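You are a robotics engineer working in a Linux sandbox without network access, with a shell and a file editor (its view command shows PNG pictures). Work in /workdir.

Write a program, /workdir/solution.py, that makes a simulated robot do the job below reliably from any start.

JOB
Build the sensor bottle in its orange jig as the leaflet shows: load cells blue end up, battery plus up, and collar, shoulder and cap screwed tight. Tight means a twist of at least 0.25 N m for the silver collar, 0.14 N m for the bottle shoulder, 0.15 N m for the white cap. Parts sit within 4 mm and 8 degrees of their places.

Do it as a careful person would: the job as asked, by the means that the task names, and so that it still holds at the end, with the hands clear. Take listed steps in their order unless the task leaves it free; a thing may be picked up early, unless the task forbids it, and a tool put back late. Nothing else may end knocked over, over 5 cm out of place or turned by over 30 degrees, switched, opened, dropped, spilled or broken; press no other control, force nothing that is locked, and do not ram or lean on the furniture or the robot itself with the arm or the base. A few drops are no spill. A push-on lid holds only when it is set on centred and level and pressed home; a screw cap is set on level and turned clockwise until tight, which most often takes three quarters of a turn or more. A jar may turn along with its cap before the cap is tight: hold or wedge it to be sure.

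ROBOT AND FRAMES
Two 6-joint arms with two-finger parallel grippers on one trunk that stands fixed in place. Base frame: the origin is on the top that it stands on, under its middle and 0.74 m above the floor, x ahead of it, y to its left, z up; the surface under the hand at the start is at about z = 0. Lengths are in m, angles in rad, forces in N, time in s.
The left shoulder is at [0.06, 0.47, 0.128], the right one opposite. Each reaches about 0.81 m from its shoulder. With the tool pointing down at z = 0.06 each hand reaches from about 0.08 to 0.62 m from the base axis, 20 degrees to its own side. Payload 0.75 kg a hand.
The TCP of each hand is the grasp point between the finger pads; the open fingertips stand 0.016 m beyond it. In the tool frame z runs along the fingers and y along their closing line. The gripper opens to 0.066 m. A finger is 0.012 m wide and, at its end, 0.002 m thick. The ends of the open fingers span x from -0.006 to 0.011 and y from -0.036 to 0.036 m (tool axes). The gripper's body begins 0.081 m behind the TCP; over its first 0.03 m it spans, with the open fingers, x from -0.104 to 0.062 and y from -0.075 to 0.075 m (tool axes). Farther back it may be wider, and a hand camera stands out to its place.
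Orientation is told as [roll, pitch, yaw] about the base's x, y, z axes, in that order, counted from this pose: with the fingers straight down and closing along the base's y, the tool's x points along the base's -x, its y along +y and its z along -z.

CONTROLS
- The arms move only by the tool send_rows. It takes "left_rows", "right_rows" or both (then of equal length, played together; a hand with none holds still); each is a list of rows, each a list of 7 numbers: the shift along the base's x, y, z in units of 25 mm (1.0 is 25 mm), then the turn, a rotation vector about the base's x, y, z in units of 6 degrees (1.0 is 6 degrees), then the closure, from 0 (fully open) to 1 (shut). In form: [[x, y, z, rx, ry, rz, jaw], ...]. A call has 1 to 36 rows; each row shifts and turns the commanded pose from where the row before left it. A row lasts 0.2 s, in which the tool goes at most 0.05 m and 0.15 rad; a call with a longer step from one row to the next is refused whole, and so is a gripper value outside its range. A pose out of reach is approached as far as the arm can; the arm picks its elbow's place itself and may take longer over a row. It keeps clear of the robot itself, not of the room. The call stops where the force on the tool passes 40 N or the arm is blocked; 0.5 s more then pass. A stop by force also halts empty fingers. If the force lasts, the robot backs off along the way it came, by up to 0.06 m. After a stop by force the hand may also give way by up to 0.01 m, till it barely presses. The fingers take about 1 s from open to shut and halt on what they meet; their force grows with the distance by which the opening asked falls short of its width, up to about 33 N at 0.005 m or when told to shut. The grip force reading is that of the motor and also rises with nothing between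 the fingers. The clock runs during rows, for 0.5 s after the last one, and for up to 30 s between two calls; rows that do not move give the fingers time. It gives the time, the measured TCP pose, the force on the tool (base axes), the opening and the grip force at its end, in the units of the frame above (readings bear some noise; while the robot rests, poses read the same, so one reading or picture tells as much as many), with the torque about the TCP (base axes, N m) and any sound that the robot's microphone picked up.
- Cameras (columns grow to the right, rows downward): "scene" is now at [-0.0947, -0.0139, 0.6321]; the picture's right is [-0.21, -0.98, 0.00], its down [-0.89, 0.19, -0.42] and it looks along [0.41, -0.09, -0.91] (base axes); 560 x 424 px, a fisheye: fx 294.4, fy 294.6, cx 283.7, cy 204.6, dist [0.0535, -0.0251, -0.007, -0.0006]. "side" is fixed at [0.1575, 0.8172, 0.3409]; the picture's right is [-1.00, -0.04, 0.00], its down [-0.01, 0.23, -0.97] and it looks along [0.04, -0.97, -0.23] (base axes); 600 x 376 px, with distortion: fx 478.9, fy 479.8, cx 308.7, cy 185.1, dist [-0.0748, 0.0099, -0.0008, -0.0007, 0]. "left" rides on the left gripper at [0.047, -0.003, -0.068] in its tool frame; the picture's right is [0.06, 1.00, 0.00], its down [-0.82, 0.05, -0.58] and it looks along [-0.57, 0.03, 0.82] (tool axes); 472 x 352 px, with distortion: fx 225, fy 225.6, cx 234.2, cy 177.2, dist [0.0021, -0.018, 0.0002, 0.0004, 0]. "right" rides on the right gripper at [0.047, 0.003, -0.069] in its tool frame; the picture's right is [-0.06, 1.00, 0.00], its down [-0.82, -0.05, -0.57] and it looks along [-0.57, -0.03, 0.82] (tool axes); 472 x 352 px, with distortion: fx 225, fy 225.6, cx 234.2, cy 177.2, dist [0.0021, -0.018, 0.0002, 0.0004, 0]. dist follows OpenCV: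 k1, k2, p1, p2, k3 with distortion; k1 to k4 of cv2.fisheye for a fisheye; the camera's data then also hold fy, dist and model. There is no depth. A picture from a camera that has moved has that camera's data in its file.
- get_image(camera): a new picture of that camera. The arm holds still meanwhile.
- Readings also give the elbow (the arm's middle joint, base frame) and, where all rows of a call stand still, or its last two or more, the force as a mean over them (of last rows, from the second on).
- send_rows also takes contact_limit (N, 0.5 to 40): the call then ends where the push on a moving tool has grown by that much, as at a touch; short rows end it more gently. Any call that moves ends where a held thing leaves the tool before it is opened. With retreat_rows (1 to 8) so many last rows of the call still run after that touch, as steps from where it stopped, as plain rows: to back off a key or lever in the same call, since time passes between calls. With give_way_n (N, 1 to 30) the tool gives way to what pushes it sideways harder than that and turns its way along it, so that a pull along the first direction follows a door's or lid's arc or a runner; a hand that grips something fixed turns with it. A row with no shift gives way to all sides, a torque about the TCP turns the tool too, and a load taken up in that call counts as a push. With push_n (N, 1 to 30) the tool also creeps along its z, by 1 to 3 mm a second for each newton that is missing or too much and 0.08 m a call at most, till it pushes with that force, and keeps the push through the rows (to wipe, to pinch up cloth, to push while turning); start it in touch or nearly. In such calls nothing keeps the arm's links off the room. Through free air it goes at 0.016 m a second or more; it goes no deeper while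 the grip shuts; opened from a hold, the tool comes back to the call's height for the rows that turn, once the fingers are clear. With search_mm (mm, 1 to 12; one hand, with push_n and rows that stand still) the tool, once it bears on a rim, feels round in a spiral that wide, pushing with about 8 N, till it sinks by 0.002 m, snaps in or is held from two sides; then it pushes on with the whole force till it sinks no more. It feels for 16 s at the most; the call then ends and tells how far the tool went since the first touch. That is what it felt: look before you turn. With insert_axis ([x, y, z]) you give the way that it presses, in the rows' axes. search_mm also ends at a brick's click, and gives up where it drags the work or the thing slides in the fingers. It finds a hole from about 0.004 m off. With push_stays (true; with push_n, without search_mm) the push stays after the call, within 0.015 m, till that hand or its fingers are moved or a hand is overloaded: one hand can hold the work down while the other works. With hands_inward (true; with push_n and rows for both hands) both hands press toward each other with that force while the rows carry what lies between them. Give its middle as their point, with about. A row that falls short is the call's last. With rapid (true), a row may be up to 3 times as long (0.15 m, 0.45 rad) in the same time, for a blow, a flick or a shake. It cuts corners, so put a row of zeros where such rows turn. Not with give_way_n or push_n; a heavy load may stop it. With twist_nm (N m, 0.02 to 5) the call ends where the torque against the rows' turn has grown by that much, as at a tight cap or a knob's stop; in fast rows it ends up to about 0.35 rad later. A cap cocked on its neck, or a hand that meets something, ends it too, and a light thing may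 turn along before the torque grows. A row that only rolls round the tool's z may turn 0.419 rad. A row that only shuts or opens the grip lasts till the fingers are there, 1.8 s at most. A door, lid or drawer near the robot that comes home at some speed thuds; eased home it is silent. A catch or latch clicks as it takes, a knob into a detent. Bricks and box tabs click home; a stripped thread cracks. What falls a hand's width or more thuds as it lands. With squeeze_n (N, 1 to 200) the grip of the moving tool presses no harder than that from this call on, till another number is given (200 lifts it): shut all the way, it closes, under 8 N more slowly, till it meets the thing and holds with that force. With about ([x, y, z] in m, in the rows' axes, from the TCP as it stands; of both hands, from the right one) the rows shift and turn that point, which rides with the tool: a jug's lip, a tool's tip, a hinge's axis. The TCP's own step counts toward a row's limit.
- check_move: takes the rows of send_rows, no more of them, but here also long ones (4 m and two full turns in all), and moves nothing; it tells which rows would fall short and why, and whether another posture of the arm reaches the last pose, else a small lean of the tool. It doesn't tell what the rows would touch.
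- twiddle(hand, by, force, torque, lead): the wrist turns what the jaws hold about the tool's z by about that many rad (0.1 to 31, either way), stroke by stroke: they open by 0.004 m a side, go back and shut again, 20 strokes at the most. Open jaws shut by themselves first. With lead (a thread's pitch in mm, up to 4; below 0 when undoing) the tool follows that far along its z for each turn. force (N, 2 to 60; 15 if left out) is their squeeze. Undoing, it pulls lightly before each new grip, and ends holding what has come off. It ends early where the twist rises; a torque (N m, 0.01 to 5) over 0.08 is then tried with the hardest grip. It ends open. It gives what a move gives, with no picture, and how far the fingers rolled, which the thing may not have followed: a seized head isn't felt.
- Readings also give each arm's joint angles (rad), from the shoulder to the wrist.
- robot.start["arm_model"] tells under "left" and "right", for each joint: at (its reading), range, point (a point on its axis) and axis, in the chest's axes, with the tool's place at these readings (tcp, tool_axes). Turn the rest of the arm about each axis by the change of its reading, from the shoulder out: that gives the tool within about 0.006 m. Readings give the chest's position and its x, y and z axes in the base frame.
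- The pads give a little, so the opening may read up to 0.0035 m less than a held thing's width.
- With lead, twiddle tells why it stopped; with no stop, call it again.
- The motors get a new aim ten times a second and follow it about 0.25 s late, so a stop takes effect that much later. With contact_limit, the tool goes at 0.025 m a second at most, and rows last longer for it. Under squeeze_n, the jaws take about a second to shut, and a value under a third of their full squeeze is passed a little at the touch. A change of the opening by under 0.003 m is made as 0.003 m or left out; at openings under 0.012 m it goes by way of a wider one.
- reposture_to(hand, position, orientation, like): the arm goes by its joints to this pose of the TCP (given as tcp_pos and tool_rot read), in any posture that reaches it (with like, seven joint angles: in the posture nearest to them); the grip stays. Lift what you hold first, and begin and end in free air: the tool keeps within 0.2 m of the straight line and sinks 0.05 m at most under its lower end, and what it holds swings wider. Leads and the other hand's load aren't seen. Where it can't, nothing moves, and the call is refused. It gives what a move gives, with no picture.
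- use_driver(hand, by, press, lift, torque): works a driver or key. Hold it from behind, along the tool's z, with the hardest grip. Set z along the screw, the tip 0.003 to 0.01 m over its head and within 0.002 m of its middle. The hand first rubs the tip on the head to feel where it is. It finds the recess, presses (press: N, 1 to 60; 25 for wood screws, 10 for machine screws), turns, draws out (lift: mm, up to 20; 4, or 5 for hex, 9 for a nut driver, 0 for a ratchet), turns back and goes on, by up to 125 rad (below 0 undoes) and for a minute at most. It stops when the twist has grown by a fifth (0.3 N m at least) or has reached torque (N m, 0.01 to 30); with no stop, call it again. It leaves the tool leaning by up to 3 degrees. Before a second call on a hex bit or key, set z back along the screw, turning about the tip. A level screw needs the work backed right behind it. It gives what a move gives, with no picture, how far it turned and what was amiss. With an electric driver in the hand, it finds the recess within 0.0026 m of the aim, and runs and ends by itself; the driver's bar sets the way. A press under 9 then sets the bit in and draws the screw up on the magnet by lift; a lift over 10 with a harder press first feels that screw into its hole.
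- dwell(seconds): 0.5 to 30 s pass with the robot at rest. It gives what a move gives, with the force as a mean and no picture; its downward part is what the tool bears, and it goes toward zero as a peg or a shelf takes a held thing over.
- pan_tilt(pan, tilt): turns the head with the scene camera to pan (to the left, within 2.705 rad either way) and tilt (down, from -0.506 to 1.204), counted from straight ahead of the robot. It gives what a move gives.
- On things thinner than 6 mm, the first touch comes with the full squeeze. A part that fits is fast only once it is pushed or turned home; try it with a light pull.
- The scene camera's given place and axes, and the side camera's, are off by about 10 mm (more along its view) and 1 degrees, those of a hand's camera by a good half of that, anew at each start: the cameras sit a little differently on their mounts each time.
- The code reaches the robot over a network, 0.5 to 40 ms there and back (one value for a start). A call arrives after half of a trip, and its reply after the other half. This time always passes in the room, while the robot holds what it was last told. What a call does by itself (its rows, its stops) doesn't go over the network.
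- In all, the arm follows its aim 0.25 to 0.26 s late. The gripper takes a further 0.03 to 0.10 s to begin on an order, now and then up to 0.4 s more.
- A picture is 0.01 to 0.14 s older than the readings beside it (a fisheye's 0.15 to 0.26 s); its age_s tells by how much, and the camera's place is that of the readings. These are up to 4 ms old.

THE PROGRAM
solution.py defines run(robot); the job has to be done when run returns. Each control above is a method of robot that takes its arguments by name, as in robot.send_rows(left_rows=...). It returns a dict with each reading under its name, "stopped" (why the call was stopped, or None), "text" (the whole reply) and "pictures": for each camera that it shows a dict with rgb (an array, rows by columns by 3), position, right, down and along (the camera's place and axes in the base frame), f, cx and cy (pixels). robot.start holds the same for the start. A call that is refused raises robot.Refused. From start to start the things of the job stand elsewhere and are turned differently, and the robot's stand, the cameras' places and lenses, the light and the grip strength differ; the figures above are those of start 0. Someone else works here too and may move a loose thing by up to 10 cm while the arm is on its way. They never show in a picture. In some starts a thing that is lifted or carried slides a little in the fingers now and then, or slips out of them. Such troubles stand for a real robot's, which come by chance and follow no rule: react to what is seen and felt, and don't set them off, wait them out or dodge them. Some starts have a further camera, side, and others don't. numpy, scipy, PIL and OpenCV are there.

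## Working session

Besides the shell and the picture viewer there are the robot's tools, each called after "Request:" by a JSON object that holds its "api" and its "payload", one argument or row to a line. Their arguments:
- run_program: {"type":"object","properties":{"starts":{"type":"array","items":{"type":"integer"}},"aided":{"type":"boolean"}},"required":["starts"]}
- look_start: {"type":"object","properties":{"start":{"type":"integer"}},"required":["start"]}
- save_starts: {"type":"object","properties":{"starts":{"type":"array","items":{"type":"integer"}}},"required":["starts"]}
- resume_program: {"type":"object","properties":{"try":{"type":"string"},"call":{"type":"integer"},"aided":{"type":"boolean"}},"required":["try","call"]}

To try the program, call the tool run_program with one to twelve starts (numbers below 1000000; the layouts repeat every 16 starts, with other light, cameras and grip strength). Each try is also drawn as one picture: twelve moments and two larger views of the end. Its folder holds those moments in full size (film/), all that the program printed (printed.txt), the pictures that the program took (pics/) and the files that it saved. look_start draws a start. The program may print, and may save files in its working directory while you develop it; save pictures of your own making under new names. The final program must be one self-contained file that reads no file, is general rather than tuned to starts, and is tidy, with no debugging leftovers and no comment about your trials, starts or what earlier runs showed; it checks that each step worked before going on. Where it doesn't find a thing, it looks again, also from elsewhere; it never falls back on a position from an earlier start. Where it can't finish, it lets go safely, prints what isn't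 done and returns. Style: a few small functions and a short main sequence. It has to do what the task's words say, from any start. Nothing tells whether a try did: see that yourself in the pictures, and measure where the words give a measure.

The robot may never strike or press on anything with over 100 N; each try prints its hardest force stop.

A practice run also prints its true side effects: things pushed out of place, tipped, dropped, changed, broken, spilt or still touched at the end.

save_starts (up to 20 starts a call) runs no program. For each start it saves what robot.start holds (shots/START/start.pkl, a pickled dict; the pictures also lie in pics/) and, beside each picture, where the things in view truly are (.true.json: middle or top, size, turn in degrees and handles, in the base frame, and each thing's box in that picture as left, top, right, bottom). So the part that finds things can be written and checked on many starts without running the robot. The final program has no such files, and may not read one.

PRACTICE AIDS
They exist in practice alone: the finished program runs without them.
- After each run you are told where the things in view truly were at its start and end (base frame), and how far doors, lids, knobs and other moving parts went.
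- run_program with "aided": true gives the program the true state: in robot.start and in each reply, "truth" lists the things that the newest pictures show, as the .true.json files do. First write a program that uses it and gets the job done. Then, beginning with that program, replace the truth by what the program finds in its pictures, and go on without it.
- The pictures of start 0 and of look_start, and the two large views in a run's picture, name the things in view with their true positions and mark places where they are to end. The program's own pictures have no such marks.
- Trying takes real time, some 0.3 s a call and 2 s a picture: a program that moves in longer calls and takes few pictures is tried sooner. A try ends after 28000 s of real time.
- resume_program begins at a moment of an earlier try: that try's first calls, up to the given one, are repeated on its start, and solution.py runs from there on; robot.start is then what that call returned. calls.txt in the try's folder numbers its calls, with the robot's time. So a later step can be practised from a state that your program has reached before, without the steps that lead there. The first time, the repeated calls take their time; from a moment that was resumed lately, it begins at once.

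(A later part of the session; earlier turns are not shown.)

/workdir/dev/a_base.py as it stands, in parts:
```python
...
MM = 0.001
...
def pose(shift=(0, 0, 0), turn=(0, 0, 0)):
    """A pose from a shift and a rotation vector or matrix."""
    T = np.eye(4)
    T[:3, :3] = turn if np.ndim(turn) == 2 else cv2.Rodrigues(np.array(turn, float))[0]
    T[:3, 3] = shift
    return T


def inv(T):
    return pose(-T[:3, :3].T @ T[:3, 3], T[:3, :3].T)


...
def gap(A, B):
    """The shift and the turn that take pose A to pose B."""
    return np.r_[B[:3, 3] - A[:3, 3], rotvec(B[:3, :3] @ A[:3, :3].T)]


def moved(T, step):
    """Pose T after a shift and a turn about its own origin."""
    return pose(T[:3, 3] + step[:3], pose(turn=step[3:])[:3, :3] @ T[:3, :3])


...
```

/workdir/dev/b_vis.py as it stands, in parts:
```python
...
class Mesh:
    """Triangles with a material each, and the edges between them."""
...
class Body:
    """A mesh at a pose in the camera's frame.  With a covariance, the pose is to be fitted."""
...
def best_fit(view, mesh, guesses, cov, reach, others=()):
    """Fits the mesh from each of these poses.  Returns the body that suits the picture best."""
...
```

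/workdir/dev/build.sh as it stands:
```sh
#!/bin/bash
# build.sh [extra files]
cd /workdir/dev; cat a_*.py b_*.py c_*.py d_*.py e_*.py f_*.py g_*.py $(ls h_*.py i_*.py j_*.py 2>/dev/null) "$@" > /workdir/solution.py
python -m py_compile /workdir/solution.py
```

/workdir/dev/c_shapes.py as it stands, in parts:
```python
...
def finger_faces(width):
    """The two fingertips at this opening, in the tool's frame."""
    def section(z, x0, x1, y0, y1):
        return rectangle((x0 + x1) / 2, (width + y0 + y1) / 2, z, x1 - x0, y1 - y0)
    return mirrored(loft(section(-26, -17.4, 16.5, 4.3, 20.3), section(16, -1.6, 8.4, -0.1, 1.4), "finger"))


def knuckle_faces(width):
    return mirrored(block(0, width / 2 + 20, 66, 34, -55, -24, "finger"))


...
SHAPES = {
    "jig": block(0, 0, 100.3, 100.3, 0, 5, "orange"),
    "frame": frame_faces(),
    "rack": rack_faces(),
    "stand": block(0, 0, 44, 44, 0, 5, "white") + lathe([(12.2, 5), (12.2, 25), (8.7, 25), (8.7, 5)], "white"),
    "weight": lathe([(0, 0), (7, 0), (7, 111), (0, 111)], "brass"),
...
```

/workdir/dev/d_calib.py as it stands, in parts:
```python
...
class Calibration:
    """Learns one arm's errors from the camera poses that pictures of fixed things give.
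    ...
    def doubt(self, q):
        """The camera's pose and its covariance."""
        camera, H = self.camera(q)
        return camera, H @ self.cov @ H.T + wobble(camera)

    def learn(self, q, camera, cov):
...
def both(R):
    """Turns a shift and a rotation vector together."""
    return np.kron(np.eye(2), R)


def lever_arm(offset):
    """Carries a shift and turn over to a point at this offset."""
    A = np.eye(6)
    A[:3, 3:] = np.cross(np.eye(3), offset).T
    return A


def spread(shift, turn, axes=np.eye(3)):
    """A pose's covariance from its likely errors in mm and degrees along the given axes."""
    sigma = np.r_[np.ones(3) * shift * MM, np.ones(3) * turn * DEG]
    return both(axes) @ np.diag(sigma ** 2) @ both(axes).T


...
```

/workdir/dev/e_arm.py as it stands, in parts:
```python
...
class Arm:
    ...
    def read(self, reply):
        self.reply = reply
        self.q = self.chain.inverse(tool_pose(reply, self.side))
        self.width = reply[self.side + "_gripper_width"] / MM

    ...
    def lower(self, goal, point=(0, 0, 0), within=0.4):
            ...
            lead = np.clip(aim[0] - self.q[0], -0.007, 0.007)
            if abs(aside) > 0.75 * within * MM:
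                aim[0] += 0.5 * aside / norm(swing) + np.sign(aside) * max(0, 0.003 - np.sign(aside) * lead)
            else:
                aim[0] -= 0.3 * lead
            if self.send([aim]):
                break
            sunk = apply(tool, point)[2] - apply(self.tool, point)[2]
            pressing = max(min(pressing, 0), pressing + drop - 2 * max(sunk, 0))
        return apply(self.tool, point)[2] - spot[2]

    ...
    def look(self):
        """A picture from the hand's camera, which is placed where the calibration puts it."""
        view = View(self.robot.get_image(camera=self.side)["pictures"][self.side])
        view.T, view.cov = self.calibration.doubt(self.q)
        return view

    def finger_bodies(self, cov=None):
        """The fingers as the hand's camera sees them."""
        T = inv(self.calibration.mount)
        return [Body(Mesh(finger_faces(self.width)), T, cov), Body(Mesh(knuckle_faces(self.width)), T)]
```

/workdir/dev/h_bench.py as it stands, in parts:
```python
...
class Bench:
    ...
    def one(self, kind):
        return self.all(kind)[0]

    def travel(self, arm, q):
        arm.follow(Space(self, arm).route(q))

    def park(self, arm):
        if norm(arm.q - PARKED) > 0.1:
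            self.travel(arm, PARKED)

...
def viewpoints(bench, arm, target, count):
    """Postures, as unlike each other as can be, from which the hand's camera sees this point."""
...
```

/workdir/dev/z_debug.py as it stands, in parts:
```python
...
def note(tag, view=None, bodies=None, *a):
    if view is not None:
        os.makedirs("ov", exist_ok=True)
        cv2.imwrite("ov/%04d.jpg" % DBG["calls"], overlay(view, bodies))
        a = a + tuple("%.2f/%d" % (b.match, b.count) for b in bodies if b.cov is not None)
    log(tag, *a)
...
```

```bash
cd /workdir/dev; cat f_plan.py g_grips.py h_bench.py
```

```text
# ---------------------------------------------------------------- keeping clear of things

class Thing:
    """Something on the table: its pose, and for a part, the place where it rests."""

    def __init__(self, kind, T, place=None):
        self.kind, self.T, self.place, self.mesh = kind, T, place, mesh_of(kind)

    @property
    def cloud(self):
        return apply(self.T, cloud_of(self.kind, SPACING.get(self.kind, 2.5)))


@cache
def mesh_of(kind):
    return Mesh(SHAPES[kind])


@cache
def cloud_of(kind, spacing):
    return mesh_of(kind).cloud(spacing)


@cache
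def hand_cloud(width):
    """Points on a hand with this opening, and the room that each of them needs."""
    body = block(-21, 0, 166, 150, -111, -81, "finger") + block(-30, 0, 160, 80, -165, -111, "finger")
    body += block(0, 0, 80, 90, -240, -165, "finger") + block(50, 0, 24, 24, -81, -56, "finger")
    knuckles = loft(rectangle(0, width / 2 + 24, -81, 60, 36), rectangle(0, width / 2 + 12.3, -26, 34, 16), "finger")
    clouds = [Mesh(finger_faces(width)).cloud(2.5), Mesh(mirrored(knuckles)).cloud(8), Mesh(body).cloud(16)]
    return np.concatenate(clouds), np.repeat([0, 4 * MM, 8 * MM], [len(cloud) for cloud in clouds])


class Space:
    """What is in one arm's way."""

    def __init__(self, bench, arm, without=()):
        other = bench.other(arm)
        clouds = [thing.cloud for thing in bench.things + bench.fixtures if thing not in (*without, arm.held)]
        if other not in without:
            clouds.append(apply(other.tool, hand_cloud(other.OPEN)[0]))
        self.arm, self.tree = arm, cKDTree(np.concatenate(clouds))

    def room(self, q, width, load=None):
        """How near the hand, the points that it carries and the forearm come to anything."""
        points, needs = hand_cloud(round(width))
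        if load is not None:
            points, needs = np.r_[points, load], np.r_[needs, np.zeros(len(load))]
        forearm = np.linspace(*self.arm.chain.joint_axes(q)[0][[2, 4]], 8)
        points, needs = apply(self.arm.calibration.tool(q), points), np.r_[needs, [0.04] * 8]
        near = np.r_[self.tree.query(points, distance_upper_bound=0.04)[0],
                     self.tree.query(forearm, distance_upper_bound=0.08)[0]]
        return min(0.03, (np.minimum(near, np.r_[points, forearm][:, 2]) - needs).min())

    def passable(self, a, b, load, ends):
        """Whether the way from posture a to b keeps clear; near the route's ends less room will do."""
        count = int(self.arm.sweep(a, b) / 0.012) + 2
        for q in np.linspace(a, b, count)[np.argsort(np.arange(count) * 0.618 % 1)]:
            tip = self.arm.chain.forward(q)[:3, 3]
            needed = min(0.022, *(0.7 * room + 0.2 * norm(tip - place) for place, room in ends))
            if self.room(q, self.arm.width, load) < needed:
                return False
        return True

    def route(self, goal):
        """Postures that lead the arm to the goal posture without touching anything."""
        arm, rng = self.arm, np.random.default_rng(0)
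        load = apply(arm.held.in_hand, cloud_of(arm.held.kind, 4)) if arm.held else None
        ends = [(arm.chain.forward(q)[:3, 3], self.room(q, arm.width, load)) for q in (arm.q, goal)]
        if self.passable(arm.q, goal, load, ends):
            return [goal]
        exits = [arm.q], [goal]
        for i in range(120):
            found, others = exits[i % 2], exits[1 - i % 2]
            noise = rng.normal(size=6) * [0.2, 0.2, 0.2, 0.2, 0.2, 0.6] * np.clip((i - 5) / 30, 0, 1.5)
            q = found[0] + noise + (0.1 + 0.1 * (i // 2 % 4)) * np.array([0, -1, 0, 0, 0.7, 0])
            q = np.clip(q, LIMITS[0], LIMITS[1])
            if not self.passable(found[0], q, load, ends):
                continue
            found.append(q)
            for other in sorted(others, key=lambda other: norm(other - q))[:3]:
                if self.passable(q, other, load, ends):
                    return [q, other][::1 - 2 * (i % 2)] + [goal]
        raise Setback(f"the {arm.side} arm finds no free way")


LIMITS = np.array([[-1.2, -1.2, 0.42, -2.4, 0.25, -2.95], [2.7, 1.1, 2.75, 2.4, 2.12, 2.95]])
SPACING = {"frame": 1.5, "cell": 1.5, "pad": 2, "rack": 4, "jig": 4, "wall": 12, "mast": 8, "foot": 10}
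SHAPES.update({
    "wall": [([(0, -230, 0), (0, 230, 0), (45, 230, 62), (45, -230, 62)], "white"),
             ([(45, -700, 0), (45, 700, 0), (45, 700, 62), (45, -700, 62)], "white"),
             ([(45, -700, 62), (45, 700, 62), (90, 700, 300), (90, -700, 300)], "white")],
    "mast": lathe([(58, 0), (58, 12), (0, 12)], "black")
    + loft(rectangle(0, 0, 0, 75, 70), rectangle(-190, 0, 600, 60, 55), "black"),
    "foot": lathe([(105, 0), (105, 22), (65, 22), (65, 170), (0, 170)], "black"),
})


def strain(q):
    """How near a posture is to the limits of the joints; None beyond them."""
    if q is None or np.any(q < LIMITS[0]) or np.any(q > LIMITS[1]):
        return None
    left = np.minimum(q - LIMITS[0], LIMITS[1] - q)
    return np.sum(np.clip(1 - left / [0.3, 0.2, 0.3, 1.2, 0.15, 0.8], 0, 1) ** 2) + 0.05 * q[5] ** 2


# ---------------------------------------------------------------- choosing arms and grips

class Grip:
    """How a kind of part is pinched.  Sizes are in millimetres, angles in degrees.

    Each hold is the hand's tilt toward its camera's side and the point of the fingers (x, z) that
    lies on the part's axis at the given height; the first hold is preferred.  The grasps of one
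    family differ only by a turn under which the part looks the same.
    """

    def __init__(self, width, gape, height, holds, sides=(0,), alike=15, off_axis=0):
        self.width, self.gape, self.families = width, gape, []
        for rank, (tilt, x, z) in enumerate(holds):
            hand = (pose(np.array([0, 0, height]) * MM, -Y * tilt * DEG) @ pose(turn=TOOL_DOWN)
                    @ pose(-np.array([x, 0, z]) * MM))
            for side in sides:
                grasps = [pose(X * off_axis * MM, Z * (side + yaw) * DEG) @ hand for yaw in range(0, 360, alike)]
                self.families.append((0.12 * rank, tilt, grasps))


GRIPS = {
    "weight": Grip(14, 30, 104, [(tilt, 3, 9) for tilt in (10, 0, 20, 30, 40)]),
    "cell": Grip(12, 20, 57, [(-4, 8, 11), (-12, 6, 11), (22, 0.5, 11), (30, 1, 11), (-20, 6, 11),
                              (40, 1.5, 11), (-30, 5, 11), (50, 2, 11)], alike=180),
    "pad": Grip(7.5, 13, 85, [(tilt, 3, 12.5) for tilt in (5, 0, 10, -5, 15, -10, -15, 20)], (90, 270), 360, 2),
    "collar": Grip(50, 66, 17, [(0, 1, 8), (15, 3, 8), (30, 3, 8)]),
    "board": Grip(30.6, 46, 9, [(tilt, 3, 12) for tilt in (0, 10, 20, 30)]),
    "battery": Grip(24.2, 40, 16.5, [(tilt, 3, 13) for tilt in (0, 10, 20, 30)]),
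    "shoulder": Grip(25.8, 42, 70, [(0, 1, 7), (20, 3, 10)] + [
        (tilt, 3, 10) for tilt in (74, -64, 82, -74, -56, -82, 109, -109, 95, -95, 122, -122, 135, -135)]),
    "ring": Grip(42.4, 58, 5, [(tilt, 3, 13.5) for tilt in (0, 10, 20, 30)]),
    "cap": Grip(33.6, 50, 9, [(0, 1, 11), (15, 3, 11), (30, 3, 11)]),
}
LYING = pose([-0.0373, 0, 0.0379], Y * 109 * DEG)


class Place:
    """Where a part rests, and on or in what.

    The part has to rise by the depth to come free, and comes and goes by way of the gate.
    It is let go the drop above its rest.  On a thread, it needs the twist to be tight.
    """

    def __init__(self, T, depth=0.008, holder=None, way_out=Z * 0.012, drop=0, twist=0):
        self.T, self.depth, self.holder, self.drop, self.twist = T, depth, holder, drop, twist
        self.release, self.hover = raised(T, drop), raised(T, depth + 0.008)
        self.gate = pose(way_out) @ self.hover


def best_grasp(space, place, gape, grasps):
    """The cost and the grasp with which the arm is best at ease at this place."""
    arm, rated, best = space.arm, [], (np.inf, None)
    for grasp in grasps:
        if apply(place.release @ grasp, hand_cloud(gape)[0][::10])[:, 2].min() < 0:
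            continue
        postures = []
        for T in (place.release, place.gate, place.hover):
            postures.append(arm.calibration.joints(T @ grasp, 2))
            if strain(postures[-1]) is None:
                break
        else:
            rated.append((max(map(strain, postures)), postures, grasp))
    for cost, postures, grasp in sorted(rated, key=lambda entry: entry[0]):
        if cost >= best[0] - 0.1:
            break
        if space.room(postures[0], gape) > 0.7 * MM:
            rooms = [space.room(q, gape) for q in postures]
            cost += 1.5 * np.exp(-min(rooms) / 0.003) + np.exp(-rooms[1] / 0.01)
            if min(rooms) > 0.7 * MM and cost < best[0]:
                best = cost, grasp
    return best


def free_spots(bench, part, count=5):
    """Well spread points on the table that lie clear of all other things, best for both arms first."""
    grid = np.mgrid[-0.1:0.5:0.02, -0.4:0.4:0.02, 0:1].reshape(3, -1).T
    others = np.concatenate([thing.cloud for thing in bench.things + bench.fixtures if thing is not part])
    clear = cKDTree(others[others[:, 2] < 0.15] * [1, 1, 0]).query(grid)[0]
    far = np.array([norm((grid - arm.chain.shoulder)[:, :2]) for arm in bench.arms])
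    worth = np.minimum(clear, 0.1) - 0.5 * np.maximum(far.max(0), 0.52) - 1e3 * (clear < 0.05)
    worth -= np.maximum(0, 0.12 - grid[:, 0]) + 2 * np.maximum(0, 0.3 - far.min(0))
    spots = []
    for _ in range(count):
        spots.append(grid[worth.argmax()])
        worth -= norm(grid - spots[-1]) < 0.07
    return spots


def stopovers(bench, part):
    """Places where the part can wait for another grip or the other arm."""
    if part.kind in bench.sockets:
        taken = [thing.place for thing in bench.things]
        return [socket for socket in bench.sockets[part.kind] if socket not in taken]
    places = [Place(pose(spot)) for spot in free_spots(bench, part)]
    if part.T[2, 2] < 0.5:
        places += [Place(place.T @ turn @ LYING) for place in places[:3] for turn in QUARTERS]
    return places


def next_leg(bench, part, target):
    """The first leg of the easiest way to the target: the arm, its grasps for taking and putting, and where to."""
    grip, spaces = GRIPS[part.kind], [Space(bench, arm, [part, *bench.arms]) for arm in bench.arms]

    @cache
    def ease(place, space, family):
        _, tilt, grasps = grip.families[family]
        return (np.inf, None) if place.twist and tilt else best_grasp(space, place, grip.gape, grasps)

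    def leg(source, goal, limit):
        found = None
        for family, (cost, _, _) in enumerate(grip.families):
            for space in spaces:
                if cost < limit and cost + ease(source, space, family)[0] < limit:
                    (taking, take), (putting, put) = ease(source, space, family), ease(goal, space, family)
                    if cost + taking + putting < limit:
                        limit, found = cost + taking + putting, (space.arm, take, put, goal)
        return limit, found

    costs, firsts = {place: np.inf for place in [target, *stopovers(bench, part)]}, {}
    place, spent = part.place, 0
    while place is not target:
        for goal in costs:
            limit = min(costs[goal], costs[target]) - spent - STOPOVER * (goal is not target)
            cost, found = leg(place, goal, limit)
            if found:
                costs[goal], firsts[goal] = spent + cost + STOPOVER * (goal is not target), firsts.get(place, found)
        place = min(costs, key=costs.get)
        spent = costs.pop(place)
        if spent == np.inf:
            raise Setback(f"no way to bring the {part.kind} to its place")
    note("plan", None, None, part.kind, spent, firsts[target][0].side, "direct" if firsts[target][3] is target else firsts[target][3].T[:3, 2:].T / MM, "tilt %.0f" % (np.arctan2(-firsts[target][1][2, 0], -firsts[target][1][2, 2]) / DEG))
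    return firsts[target]


STOPOVER = 1.5


# ---------------------------------------------------------------- the bench

class Bench:
    """The arms and everything that is known to be on the table."""

    def __init__(self, robot):
        self.robot, self.things, self.sockets = robot, [], {}
        self.arms = [Arm(robot, side) for side in ("left", "right")]
        self.fixtures = [Thing("mast", pose())] + [Thing("foot", pose(arm.chain.shoulder * [1, 1, 0]))
                                                   for arm in self.arms]

    def other(self, arm):
        return self.arms[arm is self.arms[0]]

    def all(self, kind):
        return [thing for thing in self.things if thing.kind == kind]

    def one(self, kind):
        return self.all(kind)[0]

    def travel(self, arm, q):
        arm.follow(Space(self, arm).route(q))

    def park(self, arm):
        if norm(arm.q - PARKED) > 0.1:
            self.travel(arm, PARKED)

    def see(self, arm, doubts, reach=10, view=None):
        """Fits the given things, whose poses have these covariances, to a new picture."""
        view = view or arm.look()
        if arm.held:
            arm.held.T = view.T @ inv(arm.calibration.mount) @ arm.held.in_hand
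        to_camera, bodies = inv(view.T), {}
        turn = both(to_camera[:3, :3])
        for thing in self.things:
            if thing in doubts:
                bodies[thing] = Body(thing.mesh, to_camera @ thing.T, turn @ doubts[thing] @ turn.T)
            elif any(norm((thing.T - other.T)[:2, 3]) < 0.16 for other in doubts):
                bodies[thing] = Body(thing.mesh, to_camera @ thing.T)
        fit(view, [*bodies.values(), *arm.finger_bodies()], reach)
        for body in bodies.values():
            body.place = view.T @ body.T
        return bodies


PARKED = np.array([0.0, -0.35, 1.75, 0, 1.7, 0])


def viewpoints(bench, arm, target, count):
    """Postures, as unlike each other as can be, from which the hand's camera sees this point."""
    space, found = Space(bench, arm), []
    for yaw in range(0, 360, 20):
        for tilt, distance in ((0, 0.24), (20, 0.25), (40, 0.28), (55, 0.32)):
            R = pose(turn=Z * yaw * DEG) @ pose(turn=-Y * tilt * DEG) @ pose(turn=TOOL_DOWN)
            sight = arm.told_mount[:3, 3] + distance * unit(np.array([-0.3, 0, 1]))
            q = arm.calibration.joints(pose(target) @ R @ pose(-sight), 2)
            if strain(q) is not None and strain(q) < 1 and space.room(q, arm.OPEN) > 0.029:
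                found.append((q, tilt))
    if not found:
        return []
    chosen = [min(found, key=lambda entry: strain(entry[0]) + entry[1] / 100)[0]]
    while len(chosen) < min(count, len(found)):
        chosen.append(max(found, key=lambda entry: min(norm(entry[0] - q) for q in chosen) - entry[1] / 100)[0])
    return chosen


def calibrate(bench, arm):
    """Finds where the camera sits on the hand, and the arm's errors, from pictures of the jig."""
    jig, frame = bench.one("jig"), bench.one("frame")
    landmark = Mesh(SHAPES["jig"] + SHAPES["frame"])
    fingers = arm.finger_bodies(spread(5, 0.6))[0]
    sightings = []
    for q in viewpoints(bench, arm, jig.T[:3, 3] + Z * 0.04, 5):
        bench.travel(arm, q)
        view = arm.look()
        for reach in (10, 4) if sightings else (25, 10, 4):
            fit(view, [fingers], reach)
        fingers.prior, fingers.cov = fingers.T, np.linalg.inv(0.75 * np.linalg.inv(fingers.cov) + np.linalg.inv(fingers.doubt) / 4)
        body = Body(landmark, inv(view.T) @ jig.T, spread(10, 4))
        for reach in (40, 12, 5):
            fit(view, [body, Body(fingers.mesh, fingers.T)], reach)
        note("calibrate", view, [body, fingers], arm.side, gap(view.T @ body.T, jig.T))
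        if body.match > 0.6:
            camera = jig.T @ inv(body.T)
            A = both(camera[:3, :3]) @ lever_arm(-body.T[:3, 3])
            sightings.append((arm.q, camera, 4 * A @ body.doubt @ A.T))
            arm.calibration = Calibration(arm.chain, inv(fingers.T))
            for sighting in sightings:
                arm.calibration.learn(*sighting)
    bench.park(arm)
```

```bash
cd /workdir/dev; cat i_steps.py z_debug.py t5.py plan_all.py off.py tools.py
```

```text
# ---------------------------------------------------------------- taking and putting

STANDING = spread([6, 6, 1], [0.5, 0.5, 0.5])
ROLLING = spread([6, 6, 1], [1, 1, 8])
IN_SOCKET = spread([4, 4, 1], [5, 5, 6])
SEATED = spread([2, 2, 0.7], [0.4, 0.4, 1])
PECKS = [0.35 * MM * np.sqrt(i) * np.array([np.cos(2.4 * i), np.sin(2.4 * i), 0]) for i in range(14)]


def in_fingers(arm, scale=1.0):
    """How a held part may lie otherwise than thought: it slides and swivels between the pads."""
    A = lever_arm(arm.tool[:3, :3] @ (arm.held.in_hand[:3, 3] - [0, 0, 0.01]))
    return A @ spread([1.5, 0.8, 1.5], [1.5, 3, 2], arm.tool[:3, :3]) @ A.T * scale ** 2


def spot(bench, arm, part, doubt, reach):
    """Finds the part near where it is thought to be."""
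    body = bench.see(arm, {part: doubt}, reach)[part]
    if body.match < 0.45:
        raise Setback(f"the {part.kind} is not where it was")
    part.T = body.place


def pinch(arm, part, grasp):
    """Comes down on the part and shuts the fingers on it."""
    note("lowered", None, None, arm.lower(part.T @ grasp, within=0.8) / MM, gap(arm.tool, part.T @ grasp))
    part.in_hand = inv(arm.tool) @ part.T
    arm.grip(0)
    arm.held = part
    note("gripped", None, None, arm.width)
    feel_hold(arm)


def feel_hold(arm):
    if not -3.5 < arm.width - GRIPS[arm.held.kind].width < 2.5:
        raise Setback(f"the fingers do not hold the {arm.held.kind}")


def check_hold(bench, arm):
    """Looks how the held part lies in the fingers."""
    feel_hold(arm)
    body = bench.see(arm, {arm.held: in_fingers(arm)}, 8)[arm.held]
    arm.held.in_hand = arm.calibration.mount @ body.T


def take(bench, arm, part, grasp):
    place = part.place
    doubt = IN_SOCKET if place.holder else STANDING if part.T[2, 2] > 0.5 else ROLLING
    bench.park(bench.other(arm))
    arm.grip(GRIPS[part.kind].gape)
    bench.travel(arm, arm.joints(place.gate @ grasp))
    spot(bench, arm, part, doubt, 20)
    arm.go(raised(part.T, 0.018) @ grasp, 2)
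    spot(bench, arm, part, doubt, 6)
    pinch(arm, part, grasp)
    part.place = None
    arm.go(pose(place.gate[:3, 3] - place.T[:3, 3]) @ arm.tool, 4)
    check_hold(bench, arm)


def line_up(bench, arm, place):
    """Looks at the held part and its holder together.  Returns the pose that the part is to take."""
    part, holder = arm.held, place.holder
    feel_hold(arm)
    if holder is None:
        return place.T
    bodies = bench.see(arm, {holder: SEATED, part: in_fingers(arm, 0.5)}, 6)
    part.in_hand = arm.calibration.mount @ bodies[part].T
    return bodies[holder].place @ inv(holder.T) @ place.T


def put(bench, arm, place):
    """Sets the held part into its place.  Where it meets the rim, it is tried again a little aside."""
    part = arm.held
    bench.travel(arm, arm.joints(place.gate @ inv(part.in_hand)))
    check_hold(bench, arm)
    for offset in PECKS:
        arm.go(raised(place.hover, 0.003) @ inv(part.in_hand), 2)
        seat = line_up(bench, arm, place)
        goal, foot = seat @ pose(offset) @ inv(part.in_hand), part.in_hand[:3, 3]
        arm.lower(raised(goal, place.depth + MM), foot)
        note("mouth", None, None, gap(seat, arm.tool @ part.in_hand))
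        floor = place.drop or -4 * MM
        height = floor + arm.lower(raised(goal, floor), foot, 1.5)
        note("PECK", None, None, part.kind, "height %.1f" % (height / MM), gap(seat, arm.tool @ part.in_hand), arm.reply[arm.side + "_force"])
        if height < place.drop + min(place.depth / 2, 4 * MM):
            part.T, part.place = place.T, place
            return
    raise Setback(f"the {part.kind} does not go into its place")


def let_go(arm):
    """Opens the fingers and lifts them off the part."""
    part, arm.held = arm.held, None
    arm.go(raised(arm.tool, 0.0005), 0.4)
    arm.grip(GRIPS[part.kind].gape)
    arm.go(raised(arm.tool, 0.02), 3)


# ---------------------------------------------------------------- screwing

def turn_stroke(arm, tight):
    """Turns the held part clockwise as far as the wrist goes.  Returns the twists felt on the way."""
    twists = []
    while arm.spin * (arm.q[5] + arm.lead[5]) < 2.75 and not (twists and twists[-1] > tight):
        arm.roll(15 * DEG if len(twists) > 1 and twists[-1] < tight - 0.15 else 3 * DEG)
        feel_hold(arm)
        twists.append(arm.twist)
    return twists


def regrip(bench, arm, part):
    """Winds the open hand back and takes the part again, centred."""
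    bench.travel(arm, np.r_[arm.q[:5], -2.7 * arm.spin])
    spot(bench, arm, part, SEATED, 6)
    upright = pose(part.T[:3, 3])
    grasp = pose(turn=Z * angle_about(Z, Y, arm.tool[:3, 1])) @ GRIPS[part.kind].families[0][2][0]
    part.T = upright
    pinch(arm, part, grasp)


def screw(bench, arm, part):
    free = 0.1
    for stroke in range(6):
        tight = free + 1.25 * part.place.twist
        twists = turn_stroke(arm, tight)
        note("stroke", None, None, part.kind, np.round(np.array(twists) * 100).astype(int), part.T[:3, 3] / MM, arm.tool[:3, 3] / MM)
        let_go(arm)
        if twists[-1] > tight:
            return
        regrip(bench, arm, part)
    raise Setback(f"the {part.kind} does not get tight")


def install(bench, part, target):
    while part.place is not target:
        arm, take_grasp, put_grasp, place = next_leg(bench, part, target)
        take(bench, arm, part, take_grasp)
        part.in_hand = part.in_hand @ take_grasp @ inv(put_grasp)
        put(bench, arm, place)
        screw(bench, arm, part) if place.twist else let_go(arm)
        body = bench.see(arm, {part: IN_SOCKET}, 8)[part]
        note("placed", None, None, part.kind, gap(place.T, body.place), truth(part.kind, place.T[:3, 3] + Z * 0.03), truth("frame"))


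# ================================================================ development hooks
import pickle, time, os
np.set_printoptions(precision=1, suppress=True, linewidth=200)
DBG = dict(calls=0, n=0, t0=time.time(), truth=None)
LOG = open("log.txt", "w")
def fmt(a):
    if isinstance(a, np.ndarray) and a.shape == (6,): return "[%s mm %s deg]" % (np.round(a[:3] / MM, 1), np.round(a[3:] / DEG, 1))
    if isinstance(a, (float, np.floating)): return "%.2f" % a
    return str(a)
def log(*a):
    LOG.write("%4d " % DBG["calls"] + " ".join(fmt(x) for x in a) + "\n"); LOG.flush()
def overlay(view, bodies, sc=2):
    im = np.clip(255 * (np.clip(view.rgb, 0, 255) / 255) ** 0.8, 0, 255).astype(np.uint8)[..., ::-1]
    im = cv2.resize(im, None, fx=sc, fy=sc, interpolation=cv2.INTER_CUBIC)
    for k, (b, e) in enumerate([x for x in zip(bodies, outline(view, bodies, 4)) if x[1] is not None]):
        for u in view.project(apply(b.T, e[0])) if len(e[0]) else []:
            u = (u + .5) * sc - .5
            cv2.circle(im, (int(round(u[0])), int(round(u[1]))), 1, [(0, 255, 255), (255, 0, 255), (255, 255, 0), (0, 0, 255)][k % 4], -1)
    return im if view.fisheye else im[::-1, ::-1].copy()
def note(tag, view=None, bodies=None, *a):
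    if view is not None:
        os.makedirs("ov", exist_ok=True)
        cv2.imwrite("ov/%04d.jpg" % DBG["calls"], overlay(view, bodies))
        a = a + tuple("%.2f/%d" % (b.match, b.count) for b in bodies if b.cov is not None)
    log(tag, *a)
class Spy:
    def __init__(self, robot):
        self.robot, self.start, self.Refused = robot, robot.start, robot.Refused
        DBG["truth"] = robot.start.get("truth")
    def __getattr__(self, name):
        if name.startswith("__"): raise AttributeError(name)
        f = getattr(self.robot, name)
        def call(**kw):
            r = f(**kw); DBG["calls"] += 1
            if name == "get_image" and r.get("truth"): DBG["truth"] = r["truth"]
            if r.get("stopped"): log("STOPPED", name, r["stopped"])
            return r
        return call
def truth(word, near=None):
    T = DBG["truth"] or []
    T = T["things"] if isinstance(T, dict) else T
    L = [t for t in T if word in t["name"]]
    if near is not None: L = sorted(L, key=lambda t: norm(np.array(t["centre"]) - near))[:1]
    return [(t["centre"], t.get("yaw"), t.get("tilt")) for t in L]
_see = Bench.see
def see_logged(self, arm, doubts, reach=10, view=None):
    view = view or arm.look()
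    bodies = _see(self, arm, doubts, reach, view)
    note("see", view, [*bodies.values(), *arm.finger_bodies()], *[x for t, b in bodies.items() if b.cov is not None for x in (t.kind, gap(view.T @ b.prior, b.place))])
    return bodies
Bench.see = see_logged
def checkpoint(bench, tag):
    robot = bench.robot
    bench.robot = None
    for a in bench.arms: a.robot = None
    def plain(x):
        if isinstance(x, (Thing, Arm, Calibration, Chain, Bench, Place)):
            if id(x) not in ids:
                ids[id(x)] = len(objs); objs.append(None)
                objs[ids[id(x)]] = (type(x).__name__, {k: plain(v) for k, v in x.__dict__.items() if k != "mesh"})
            return ("@", ids[id(x)])
        if isinstance(x, list): return [plain(v) for v in x]
        if isinstance(x, dict): return {k: plain(v) for k, v in x.items()}
        return x
    ids, objs = {}, []
    plain(bench)
    pickle.dump((DBG["calls"], objs), open("state_%s.pkl" % tag, "wb"))
    bench.robot = robot
    for a in bench.arms: a.robot = robot
    log("=== checkpoint", tag, "real %.0f s" % (time.time() - DBG["t0"]))
def restore(path, robot):
    DBG["calls"], objs = pickle.load(open(path, "rb"))
    made = [globals()[n].__new__(globals()[n]) for n, _ in objs]
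    def live(x):
        if isinstance(x, tuple) and len(x) == 2 and isinstance(x[0], str) and x[0] == "@": return made[x[1]]
        if isinstance(x, list): return [live(v) for v in x]
        if isinstance(x, dict): return {k: live(v) for k, v in x.items()}
        return x
    for m, (n, d) in zip(made, objs):
        m.__dict__.update({k: live(v) for k, v in d.items()})
        if n == "Thing": m.mesh = mesh_of(m.kind)
        if n in ("Arm", "Bench"): m.robot = robot
    return made[0]
def from_truth(bench, T):
    T = T["things"] if isinstance(T, dict) else T
    get = lambda w: [t for t in T if w in t["name"]][0]
    S = pose(np.r_[get("weight")["centre"][:2], 0] - np.array([0.065, -0.105, 0]))
    rack, stand = Thing("rack", S @ pose([0, .215, 0])), Thing("stand", S @ pose([.065, -.105, 0]))
    bench.things += [Thing("jig", S), Thing("frame", S), rack, stand]
    bench.sockets = {"weight": [Place(raised(stand.T, 0.006), 0.019, stand)],
        "cell": [Place(rack.T @ pose([-.03, y * MM, .006]), 0.014, rack, drop=0.005) for y in RACK_ROWS],
        "pad": [Place(rack.T @ pose([.03, y * MM, .006], Z * np.pi), 0.014, rack, drop=0.005) for y in RACK_ROWS]}
    bench.things += [Thing(k, p.T @ pose(turn=Y * 3 * DEG * (k == "pad")), p) for k, ps in bench.sockets.items() for p in ps]
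    for k in ("collar", "board", "battery", "ring", "cap"):
        P = pose(np.r_[get(k)["centre"][:2], 0])
        bench.things.append(Thing(k, P, Place(P)))
    t = get("shoulder")
    P = pose(t["centre"], Z * (t["yaw"] + 90) * DEG) @ pose(turn=Y * 109 * DEG) @ pose([0, 0, -0.0395])
    bench.things.append(Thing("shoulder", P, Place(P)))
    bench.fixtures.append(Thing("wall", S @ pose([0.195, 0.04, 0])))
def top_steps(bench):
    frame, collar, board, shoulder = map(bench.one, ("frame", "collar", "board", "shoulder"))
    F = frame.T
    yield collar, Place(raised(F, 0.1225), 0.016, frame, twist=0.25)
    collar.T = raised(F, 0.118)
    yield board, Place(raised(F, 0.1432), 0.0038, collar)
    yield bench.one("battery"), Place(raised(F, 0.1452), 0.011, board)
    yield shoulder, Place(raised(F, 0.127), 0.04, collar, Z * 0.004, twist=0.14)
    shoulder.T = raised(F, 0.123)
    yield bench.one("ring"), Place(raised(F, 0.1812), 0.021, shoulder)
    yield bench.one("cap"), Place(raised(F, 0.192), 0.01, shoulder, twist=0.15)
def low_steps(bench):
    frame = bench.one("frame"); F = raised(frame.T, 0.0265)
    yield bench.one("weight"), Place(F, 0.0995, frame, drop=0.004)
    turns = sorted(QUARTERS, key=lambda turn: -norm(apply(F @ turn, X * 0.03) - bench.arms[0].chain.shoulder))
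    for kind, radius in (("cell", CELL_RADIUS), ("pad", PAD_RADIUS)):
        for part, turn in zip(bench.all(kind), turns):
            yield part, Place(F @ turn @ pose(X * radius * MM), 0.0155, frame, (F @ turn)[:3, 0] * 0.03, drop=0.006)

def run(robot):
    robot = Spy(robot)
    bench = Bench(robot)
    from_truth(bench, DBG["truth"])
    for arm in bench.arms: bench.park(arm)
    for arm in bench.arms: calibrate(bench, arm)
    checkpoint(bench, "calibrated")
    for part, target in top_steps(bench):
        install(bench, part, target)
        checkpoint(bench, part.kind)
exec(open('/workdir/dev/off.py').read())
import itertools
def note(tag,v,b,*a): print('  ',*[fmt(x) for x in a],end='',flush=True)
for n in map(int,sys.argv[2:]):
    bench=Bench(Fake(n)); T=json.load(open(glob.glob(f'/workdir/shots/{n}/pics/*scene.true.json')[0]))
    from_truth(bench,T); print('\nLAYOUT',n,end='')
    for part,target in itertools.chain(low_steps(bench),top_steps(bench)):
        t0=time.time()
        if sys.argv[1]=='all' or part.kind in sys.argv[1]:
            print()
            try:
                while part.place is not target:
                    arm,g0,g1,place=next_leg(bench,part,target); part.place,part.T=place,place.T
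            except Setback as e: print('  FAIL',e,end='')
            print('  %.0fs'%(time.time()-t0),end='')
        part.place,part.T=target,target.T
import glob,os,json,sys
os.makedirs('/tmp/off',exist_ok=True); os.chdir('/tmp/off')
for f in sorted(glob.glob('/workdir/dev/[a-j]_*.py'))+['/workdir/dev/z_debug.py']: exec(compile(open(f).read(),f,'exec'))
_t=open('/workdir/dev/tools.py').read()
exec(_t[_t.index('def draw('):_t.index('def shape_slopes')]); exec(_t[_t.index('def shape_slopes'):])
def log(*a): print(*[fmt(x) for x in a])
class Fake:
    Refused=Exception
    def __init__(s,n): s.start=pickle.load(open(f'/workdir/shots/{n}/start.pkl','rb'))
import pickle,sys,os,json
for f in ('a_base','b_vis','c_shapes','d_calib'): exec(open(f'/workdir/dev/{f}.py').read())
np.set_printoptions(precision=2,suppress=True,linewidth=170)
def cov(t,r): return np.diag(np.r_[np.ones(3)*t*MM,np.ones(3)*r*DEG]**2)
def draw(view,bodies,sc=2,box=None):
    im=np.clip(255*(np.clip(view.rgb,0,255)/255)**0.8,0,255).astype(np.uint8)[...,::-1]
    x0,y0,x1,y1=box or (0,0,im.shape[1],im.shape[0])
    im=cv2.resize(im[y0:y1,x0:x1],None,fx=sc,fy=sc,interpolation=cv2.INTER_CUBIC)
    for k,(b,e) in enumerate(zip(bodies,outline(view,bodies))):
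        if e is None or not len(e[0]): continue
        for u in view.project(apply(b.T,e[0])):
            u=(u-[x0,y0]+.5)*sc-.5
            cv2.circle(im,(int(round(u[0])),int(round(u[1]))),1 if sc>2 else 0,[(0,255,255),(255,0,255),(255,255,0),(0,0,255)][k%4],-1)
    return im
def sheet(ims,cols,out='/tmp/m.png'):
    H=max(i.shape[0] for i in ims);W=max(i.shape[1] for i in ims)
    M=np.zeros((-(-len(ims)//cols)*H,cols*W,3),np.uint8)
    for k,i in enumerate(ims): M[k//cols*H:k//cols*H+i.shape[0],k%cols*W:k%cols*W+i.shape[1]]=i
    cv2.imwrite(out,M)
def loadpic(path):
    p=json.load(open(path[:-4]+'.json')); p['rgb']=cv2.imread(path)[...,::-1].copy(); return p
def shape_slopes(view,body,edges,meshes,eps):
    """d(normal offset)/d(param) for each sample"""
    pts,along,sides=edges; m=body.mesh
    V=m.corners.reshape(-1,3)
    from scipy.spatial import cKDTree
    idx=cKDTree(V).query(m.edges.reshape(-1,3))[1].reshape(-1,2)
    A,B=m.edges[:,0],m.edges[:,1]; L=B-A
    t=np.clip((pts@L.T-np.sum(A*L,1))/np.sum(L*L,1),0,1)
    d2=np.sum(pts**2,1)[:,None]-2*pts@A.T+np.sum(A*A,1)-2*t*(pts@L.T-np.sum(A*L,1))+t*t*np.sum(L*L,1)
    e=d2.argmin(1); t=t[np.arange(len(e)),e][:,None]
    seen,px,n=edge_normals(view,body.T,pts,along)
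    out=[]
    for m2 in meshes:
        D=m2.corners.reshape(-1,3)-V
        d=D[idx[e,0]]*(1-t)+D[idx[e,1]]*t
        out.append(np.sum((view.project(apply(body.T,pts+d))-px)*n,1)/eps)
    return np.array(out).T
def bundle(items,build,P,free,iters=4,reach=2.0,psig=3.0):
    """items: list of (view,bodies); bodies[0] uses the parametric mesh (build(P) or build(P,item_key))"""
    for it in range(iters):
        cache={}
        H=np.eye(len(free))/psig**2; g=np.zeros(len(free)); res=[]
        for item in items:
            view,bodies=item[:2]; key=item[2:]
            if key not in cache: cache[key]=(Mesh(build(P,*key)),[Mesh(build({**P,k:P[k]+0.05},*key)) for k in free])
            mesh,ms=cache[key]
            b=bodies[0]; b.mesh=mesh
            e=outline(view,bodies)[0]
            if len(e[0])<12: continue
            for w in (reach+1,reach,reach): refine(view,b,e,w)
            seen,px,n=edge_normals(view,b.T,e[0],e[1])
            f,w=nearest_edges(view,px,n,e[2],reach)
            w=w*np.clip(1-(f/reach)**2,0,1)**2
            Jp=pose_slopes(view,b.T,seen,px,n); Js=shape_slopes(view,b,e,ms,0.05)
            S=np.linalg.inv(b.cov)
            A=np.linalg.inv(Jp.T*w@Jp+S); B=Js.T*w@Jp
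            H+=Js.T*w@Js-B@A@B.T; g+=Js.T@(w*f)-B@A@(Jp.T@(w*f)+S@gap(b.T,b.prior))
            res.append(np.sqrt(np.sum(w*f*f)/w.sum()))
        d=np.linalg.solve(H,g); sd=np.sqrt(np.diag(np.linalg.inv(H)))
        for k,x in zip(free,d): P[k]+=x
        print('rms %.3f'%np.mean(res),' '.join('%s=%.2f'%(k,P[k]) for k in free),flush=True)
    print('sd',' '.join('%s=%.2f'%(k,s) for k,s in zip(free,sd)))
    return P
def plot(series,W=520,H=260,title=''):
    """series: list of (x,y)"""
    im=np.full((H,W,3),255,np.uint8); xs=np.concatenate([np.asarray(s[0],float) for s in series]); ys=np.concatenate([np.asarray(s[1],float) for s in series])
    x0,x1,y0,y1=xs.min(),xs.max()+1e-9,ys.min(),ys.max()+1e-9
    f=lambda x,y:(int(40+(x-x0)/(x1-x0)*(W-50)),int(H-20-(y-y0)/(y1-y0)*(H-40)))
    for y in np.linspace(y0,y1,5): cv2.line(im,f(x0,y),f(x1,y),(220,220,220)); cv2.putText(im,'%.3g'%y,(0,f(x0,y)[1]+4),0,.35,(0,0,0))
    for x in np.linspace(x0,x1,5): cv2.putText(im,'%.3g'%x,(f(x,y0)[0]-12,H-5),0,.35,(0,0,0))
    for k,(x,y) in enumerate(series):
        c=[(200,0,0),(0,0,220),(0,150,0),(0,140,220),(160,0,160),(0,0,0)][k%6]; P=[f(a,b) for a,b in zip(x,y)]
        for a,b in zip(P,P[1:]): cv2.line(im,a,b,c,1,cv2.LINE_AA)
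        for a in P: cv2.circle(im,a,2,c,-1)
    cv2.putText(im,title,(45,12),0,.45,(0,0,0)); return im
```

View /workdir/start0/pics/000_scene.png

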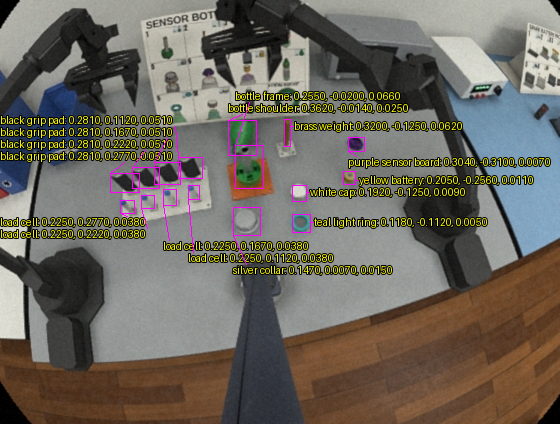

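```bash
cd /workdir; ls runs | tail -8; cat runs/028*/log.txt | tail -30; python - <<'E'
import json
T=json.load(open('/workdir/shots/0/pics/000_scene.true.json'))
T=T['things'] if isinstance(T,dict) else T
for t in T: print(t)
E
```

```text
022_start0
023_start0
023_start5
024_start0
025_start0
026_start0
027_start0
028_start0
   0 clock: 129.9
left_tcp_pos: [0.1448, 0.0001, 0.0167]
left_tool_rot: [0.011, -0.012, -1.877]
left_force: [-4.5, 19.8, 23.8]
left_mean force: [-3.67, 18.63, 23.6]
left_wrist_torque: [0.03, -0.54, 0.21]
left_gripper_width: 0.0612
left_finger_force: 33.1
left_joint angles: [1.395, 0.548, 0.0, 1.494, -0.005, 1.084, -0.48]
left_elbow: [0.0961, 0.266, 0.3528]
right_tcp_pos: [0.3139, -0.4693, 0.2866]
right_tool_rot: [0.0, -0.054, -0.004]
right_force: [1.6, 0.1, 0.7]
right_mean force: [1.02, 0.58, -0.17]
right_wrist_torque: [-0.05, -0.05, -0.02]
right_gripper_width: 0.066
right_finger_force: 0.1
right_joint angles: [0.003, -0.365, 0.0, 1.745, 0.0, 1.707, 0.005]
right_elbow: [0.009, -0.4701, 0.43]
left joints allow a turn about the tool's z of: [2.443, -3.491]
chest position: [-0.0, -0.0001, 0.1279]
chest axes: [[1.0, 0.0, 0.0001], [0.0, 1.0, 0.0], [-0.0001, 0.0, 1.0]]
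head pan, tilt: [-0.211, 1.138]
   1 61.20 32.60
{'name': 'load cell', 'centre': [0.225, 0.277, 0.038], 'size': [0.008, 0.012, 0.064], 'yaw': 0.0, 'tilt': 0, 'foot_top_z': [0.006, 0.07], 'box': [120, 200, 134, 213]}
{'name': 'black grip pad', 'centre': [0.281, 0.277, 0.051], 'size': [0.011, 0.04, 0.09], 'yaw': 180.0, 'tilt': 3, 'foot_top_z': [0.006, 0.096], 'box': [110, 173, 139, 192]}
{'name': 'load cell', 'centre': [0.225, 0.222, 0.038], 'size': [0.008, 0.012, 0.064], 'yaw': 0.0, 'tilt': 0, 'foot_top_z': [0.006, 0.07], 'box': [141, 195, 154, 208]}
{'name': 'black grip pad', 'centre': [0.281, 0.222, 0.051], 'size': [0.011, 0.04, 0.09], 'yaw': 180.0, 'tilt': 3, 'foot_top_z': [0.006, 0.096], 'box': [132, 167, 159, 188]}
{'name': 'load cell', 'centre': [0.225, 0.167, 0.038], 'size': [0.008, 0.012, 0.064], 'yaw': 0.0, 'tilt': 0, 'foot_top_z': [0.006, 0.07], 'box': [163, 189, 176, 205]}
{'name': 'black grip pad', 'centre': [0.281, 0.167, 0.051], 'size': [0.011, 0.04, 0.09], 'yaw': 180.0, 'tilt': 3, 'foot_top_z': [0.006, 0.096], 'box': [154, 162, 180, 184]}
{'name': 'load cell', 'centre': [0.225, 0.112, 0.038], 'size': [0.008, 0.012, 0.064], 'yaw': 0.0, 'tilt': 0, 'foot_top_z': [0.006, 0.07], 'box': [188, 185, 199, 199]}
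{'name': 'black grip pad', 'centre': [0.281, 0.112, 0.051], 'size': [0.011, 0.04, 0.09], 'yaw': 180.0, 'tilt': 3, 'foot_top_z': [0.006, 0.096], 'box': [178, 157, 202, 178]}
{'name': 'brass weight', 'centre': [0.32, -0.125, 0.062], 'size': [0.014, 0.014, 0.111], 'yaw': -90.0, 'tilt': 0, 'foot_top_z': [0.006, 0.117], 'box': [284, 119, 290, 146]}
{'name': 'purple sensor board', 'centre': [0.304, -0.31, 0.007], 'size': [0.044, 0.044, 0.013], 'yaw': -175.0, 'tilt': 0, 'foot_top_z': [0.0, 0.013], 'box': [348, 137, 364, 151]}
{'name': 'yellow battery', 'centre': [0.205, -0.256, 0.011], 'size': [0.024, 0.024, 0.021], 'yaw': 74.0, 'tilt': 0, 'foot_top_z': [0.0, 0.021], 'box': [343, 171, 355, 184]}
{'name': 'teal light ring', 'centre': [0.118, -0.112, 0.005], 'size': [0.042, 0.042, 0.009], 'yaw': 55.0, 'tilt': 0, 'foot_top_z': [0.0, 0.009], 'box': [292, 214, 310, 232]}
{'name': 'silver collar', 'centre': [0.147, 0.007, 0.015], 'size': [0.062, 0.06, 0.029], 'yaw': 7.0, 'tilt': 0, 'foot_top_z': [0.0, 0.029], 'box': [233, 207, 260, 235]}
{'name': 'bottle shoulder', 'centre': [0.362, -0.014, 0.025], 'size': [0.062, 0.062, 0.079], 'yaw': 66.0, 'tilt': 109, 'foot_top_z': [-0.018, 0.069], 'box': [228, 120, 256, 155]}
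{'name': 'white cap', 'centre': [0.192, -0.125, 0.009], 'size': [0.034, 0.033, 0.017], 'yaw': -129.0, 'tilt': 0, 'foot_top_z': [0.0, 0.017], 'box': [292, 185, 306, 201]}
{'name': 'bottle frame', 'centre': [0.255, -0.02, 0.066], 'size': [0.062, 0.062, 0.12], 'yaw': -90.0, 'tilt': 0, 'foot_top_z': [0.006, 0.126], 'box': [235, 145, 263, 188]}
```

```bash
cd /workdir/dev; python - <<'E'
s=open('h_bench.py').read()
i=s.index('def calibrate(')
s=s[:i]+'''def find_mount(arm, views):
    """Where the camera sits on the hand, from where these pictures show the open fingers."""
    told = inv(arm.told_mount)
    guesses = [pose(Z * depth * MM) @ told for depth in range(-16, 17, 4)]
    fingers, knuckles = Mesh(finger_faces(arm.OPEN)), Body(Mesh(knuckle_faces(arm.OPEN)), told)
    bodies = [best_fit(view, fingers, guesses, spread(5, 0.6), 35, [knuckles]) for view in views]
    best = max(body.match for body in bodies)
    note("fingers", None, None, arm.side, *[x for body in bodies for x in ("\\n     ", gap(told, body.T), body.match)])
    return inv(moved(told, np.median([gap(told, body.T) for body in bodies if body.match > best - 0.15], axis=0)))


def calibrate(bench, arm):
    """Finds where the camera sits on the hand, and the arm's errors, from pictures of the jig."""
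    jig, landmark, shots = bench.one("jig"), Mesh(SHAPES["jig"] + SHAPES["frame"]), []
    for q in viewpoints(bench, arm, jig.T[:3, 3] + Z * 0.04, 5):
        bench.travel(arm, q)
        shots.append((arm.q, arm.look()))
    bench.park(arm)
    arm.calibration = Calibration(arm.chain, find_mount(arm, [view for _, view in shots]))
    for q, view in shots:
        expected = inv(arm.calibration.doubt(q)[0]) @ jig.T
        body = best_fit(view, landmark, [pose(Z * depth) @ expected for depth in (-0.015, 0, 0.015)],
                        spread(10, 4), 40, arm.finger_bodies())
        note("calibrate", view, [body], arm.side, gap(expected, body.T))
        if body.match > 0.6:
            camera = jig.T @ inv(body.T)
            A = both(camera[:3, :3]) @ lever_arm(-body.T[:3, 3])
            arm.calibration.learn(q, camera, 4 * A @ body.doubt @ A.T)
'''
open('h_bench.py','w').write(s)
s=open('e_arm.py').read()
s=s.replace("pressing + drop - 2 * max(sunk, 0))","pressing + drop - 1.15 * max(sunk, 0))")
open('e_arm.py','w').write(s)
E
./build.sh z_debug.py t5.py; grep -n "def note" -A6 z_debug.py | head -12
```

```text
22:def note(tag, view=None, bodies=None, *a):
23-    if view is not None:
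24-        os.makedirs("ov", exist_ok=True)
25-        cv2.imwrite("ov/%04d.jpg" % DBG["calls"], overlay(view, bodies))
26-        a = a + tuple("%.2f/%d" % (b.match, b.count) for b in bodies if b.cov is not None)
27-    log(tag, *a)
28-class Spy:
```

Request:
{"api": "run_program", "payload": {
  "starts": [0],
  "aided": true
}}

```text
start 0: the program crashed; ended at 413 s after 323 calls; force stops 0; side effects: none; picture: runs/029_start0/film.png
truly, at the start (base frame, m): load cell middle [0.225, 0.277, 0.038], turned 0.0 degrees; black grip pad middle [0.281, 0.277, 0.051], turned 180.0 degrees; load cell middle [0.225, 0.222, 0.038], turned 0.0 degrees; black grip pad middle [0.281, 0.222, 0.051], turned 180.0 degrees; load cell middle [0.225, 0.167, 0.038], turned 0.0 degrees; black grip pad middle [0.281, 0.167, 0.051], turned 180.0 degrees; load cell middle [0.225, 0.112, 0.038], turned 0.0 degrees; black grip pad middle [0.281, 0.112, 0.051], turned 180.0 degrees; brass weight middle [0.32, -0.125, 0.062], turned -90.0 degrees; purple sensor board middle [0.304, -0.31, 0.007], turned -175.0 degrees; yellow battery middle [0.205, -0.256, 0.011], turned 74.0 degrees; teal light ring middle [0.118, -0.112, 0.005], turned 55.0 degrees; silver collar middle [0.147, 0.007, 0.015], turned 7.0 degrees; bottle shoulder middle [0.362, -0.014, 0.025], turned 66.0 degrees; white cap middle [0.192, -0.125, 0.009], turned -129.0 degrees; bottle frame middle [0.255, -0.02, 0.066], turned -90.0 degrees
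truly, at the end (base frame, m): load cell middle [0.225, 0.277, 0.038], turned 0.0 degrees; black grip pad middle [0.281, 0.277, 0.051], turned 180.0 degrees; load cell middle [0.225, 0.222, 0.038], turned 0.0 degrees; black grip pad middle [0.281, 0.222, 0.051], turned 180.0 degrees; load cell middle [0.225, 0.167, 0.038], turned 0.0 degrees; black grip pad middle [0.281, 0.167, 0.051], turned 180.0 degrees; load cell middle [0.225, 0.112, 0.038], turned 0.0 degrees; black grip pad middle [0.281, 0.112, 0.051], turned 180.0 degrees; brass weight middle [0.32, -0.125, 0.062], turned -90.0 degrees; purple sensor board middle [0.254, -0.021, 0.148], turned -145.0 degrees; yellow battery middle [0.254, -0.021, 0.154], turned 88.0 degrees; teal light ring middle [0.118, -0.112, 0.005], turned 55.0 degrees; silver collar middle [0.255, -0.02, 0.132], turned 44.0 degrees; bottle shoulder middle [0.362, -0.014, 0.025], turned 66.0 degrees; white cap middle [0.192, -0.125, 0.009], turned -129.0 degrees; bottle frame middle [0.255, -0.02, 0.066], turned -90.0 degrees
truly, parts that move: oscilloscope scale knob turns from 0 (shut) to 270 (open) degrees: 0 at the start, 0 to 0 on the way, 0 at the end
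Traceback (most recent call last):
  File "solution.py", line 1360, in run
    install(bench, part, target)
    ~~~~~~~^^^^^^^^^^^^^^^^^^^^^
  File "solution.py", line 1224, in install
    arm, take_grasp, put_grasp, place = next_leg(bench, part, target)
                                        ~~~~~~~~^^^^^^^^^^^^^^^^^^^^^
  File "solution.py", line 984, in next_leg
    raise Setback(f"no way to bring the {part.kind} to its place")
<run_path>.Setback: no way to bring the shoulder to its place
```

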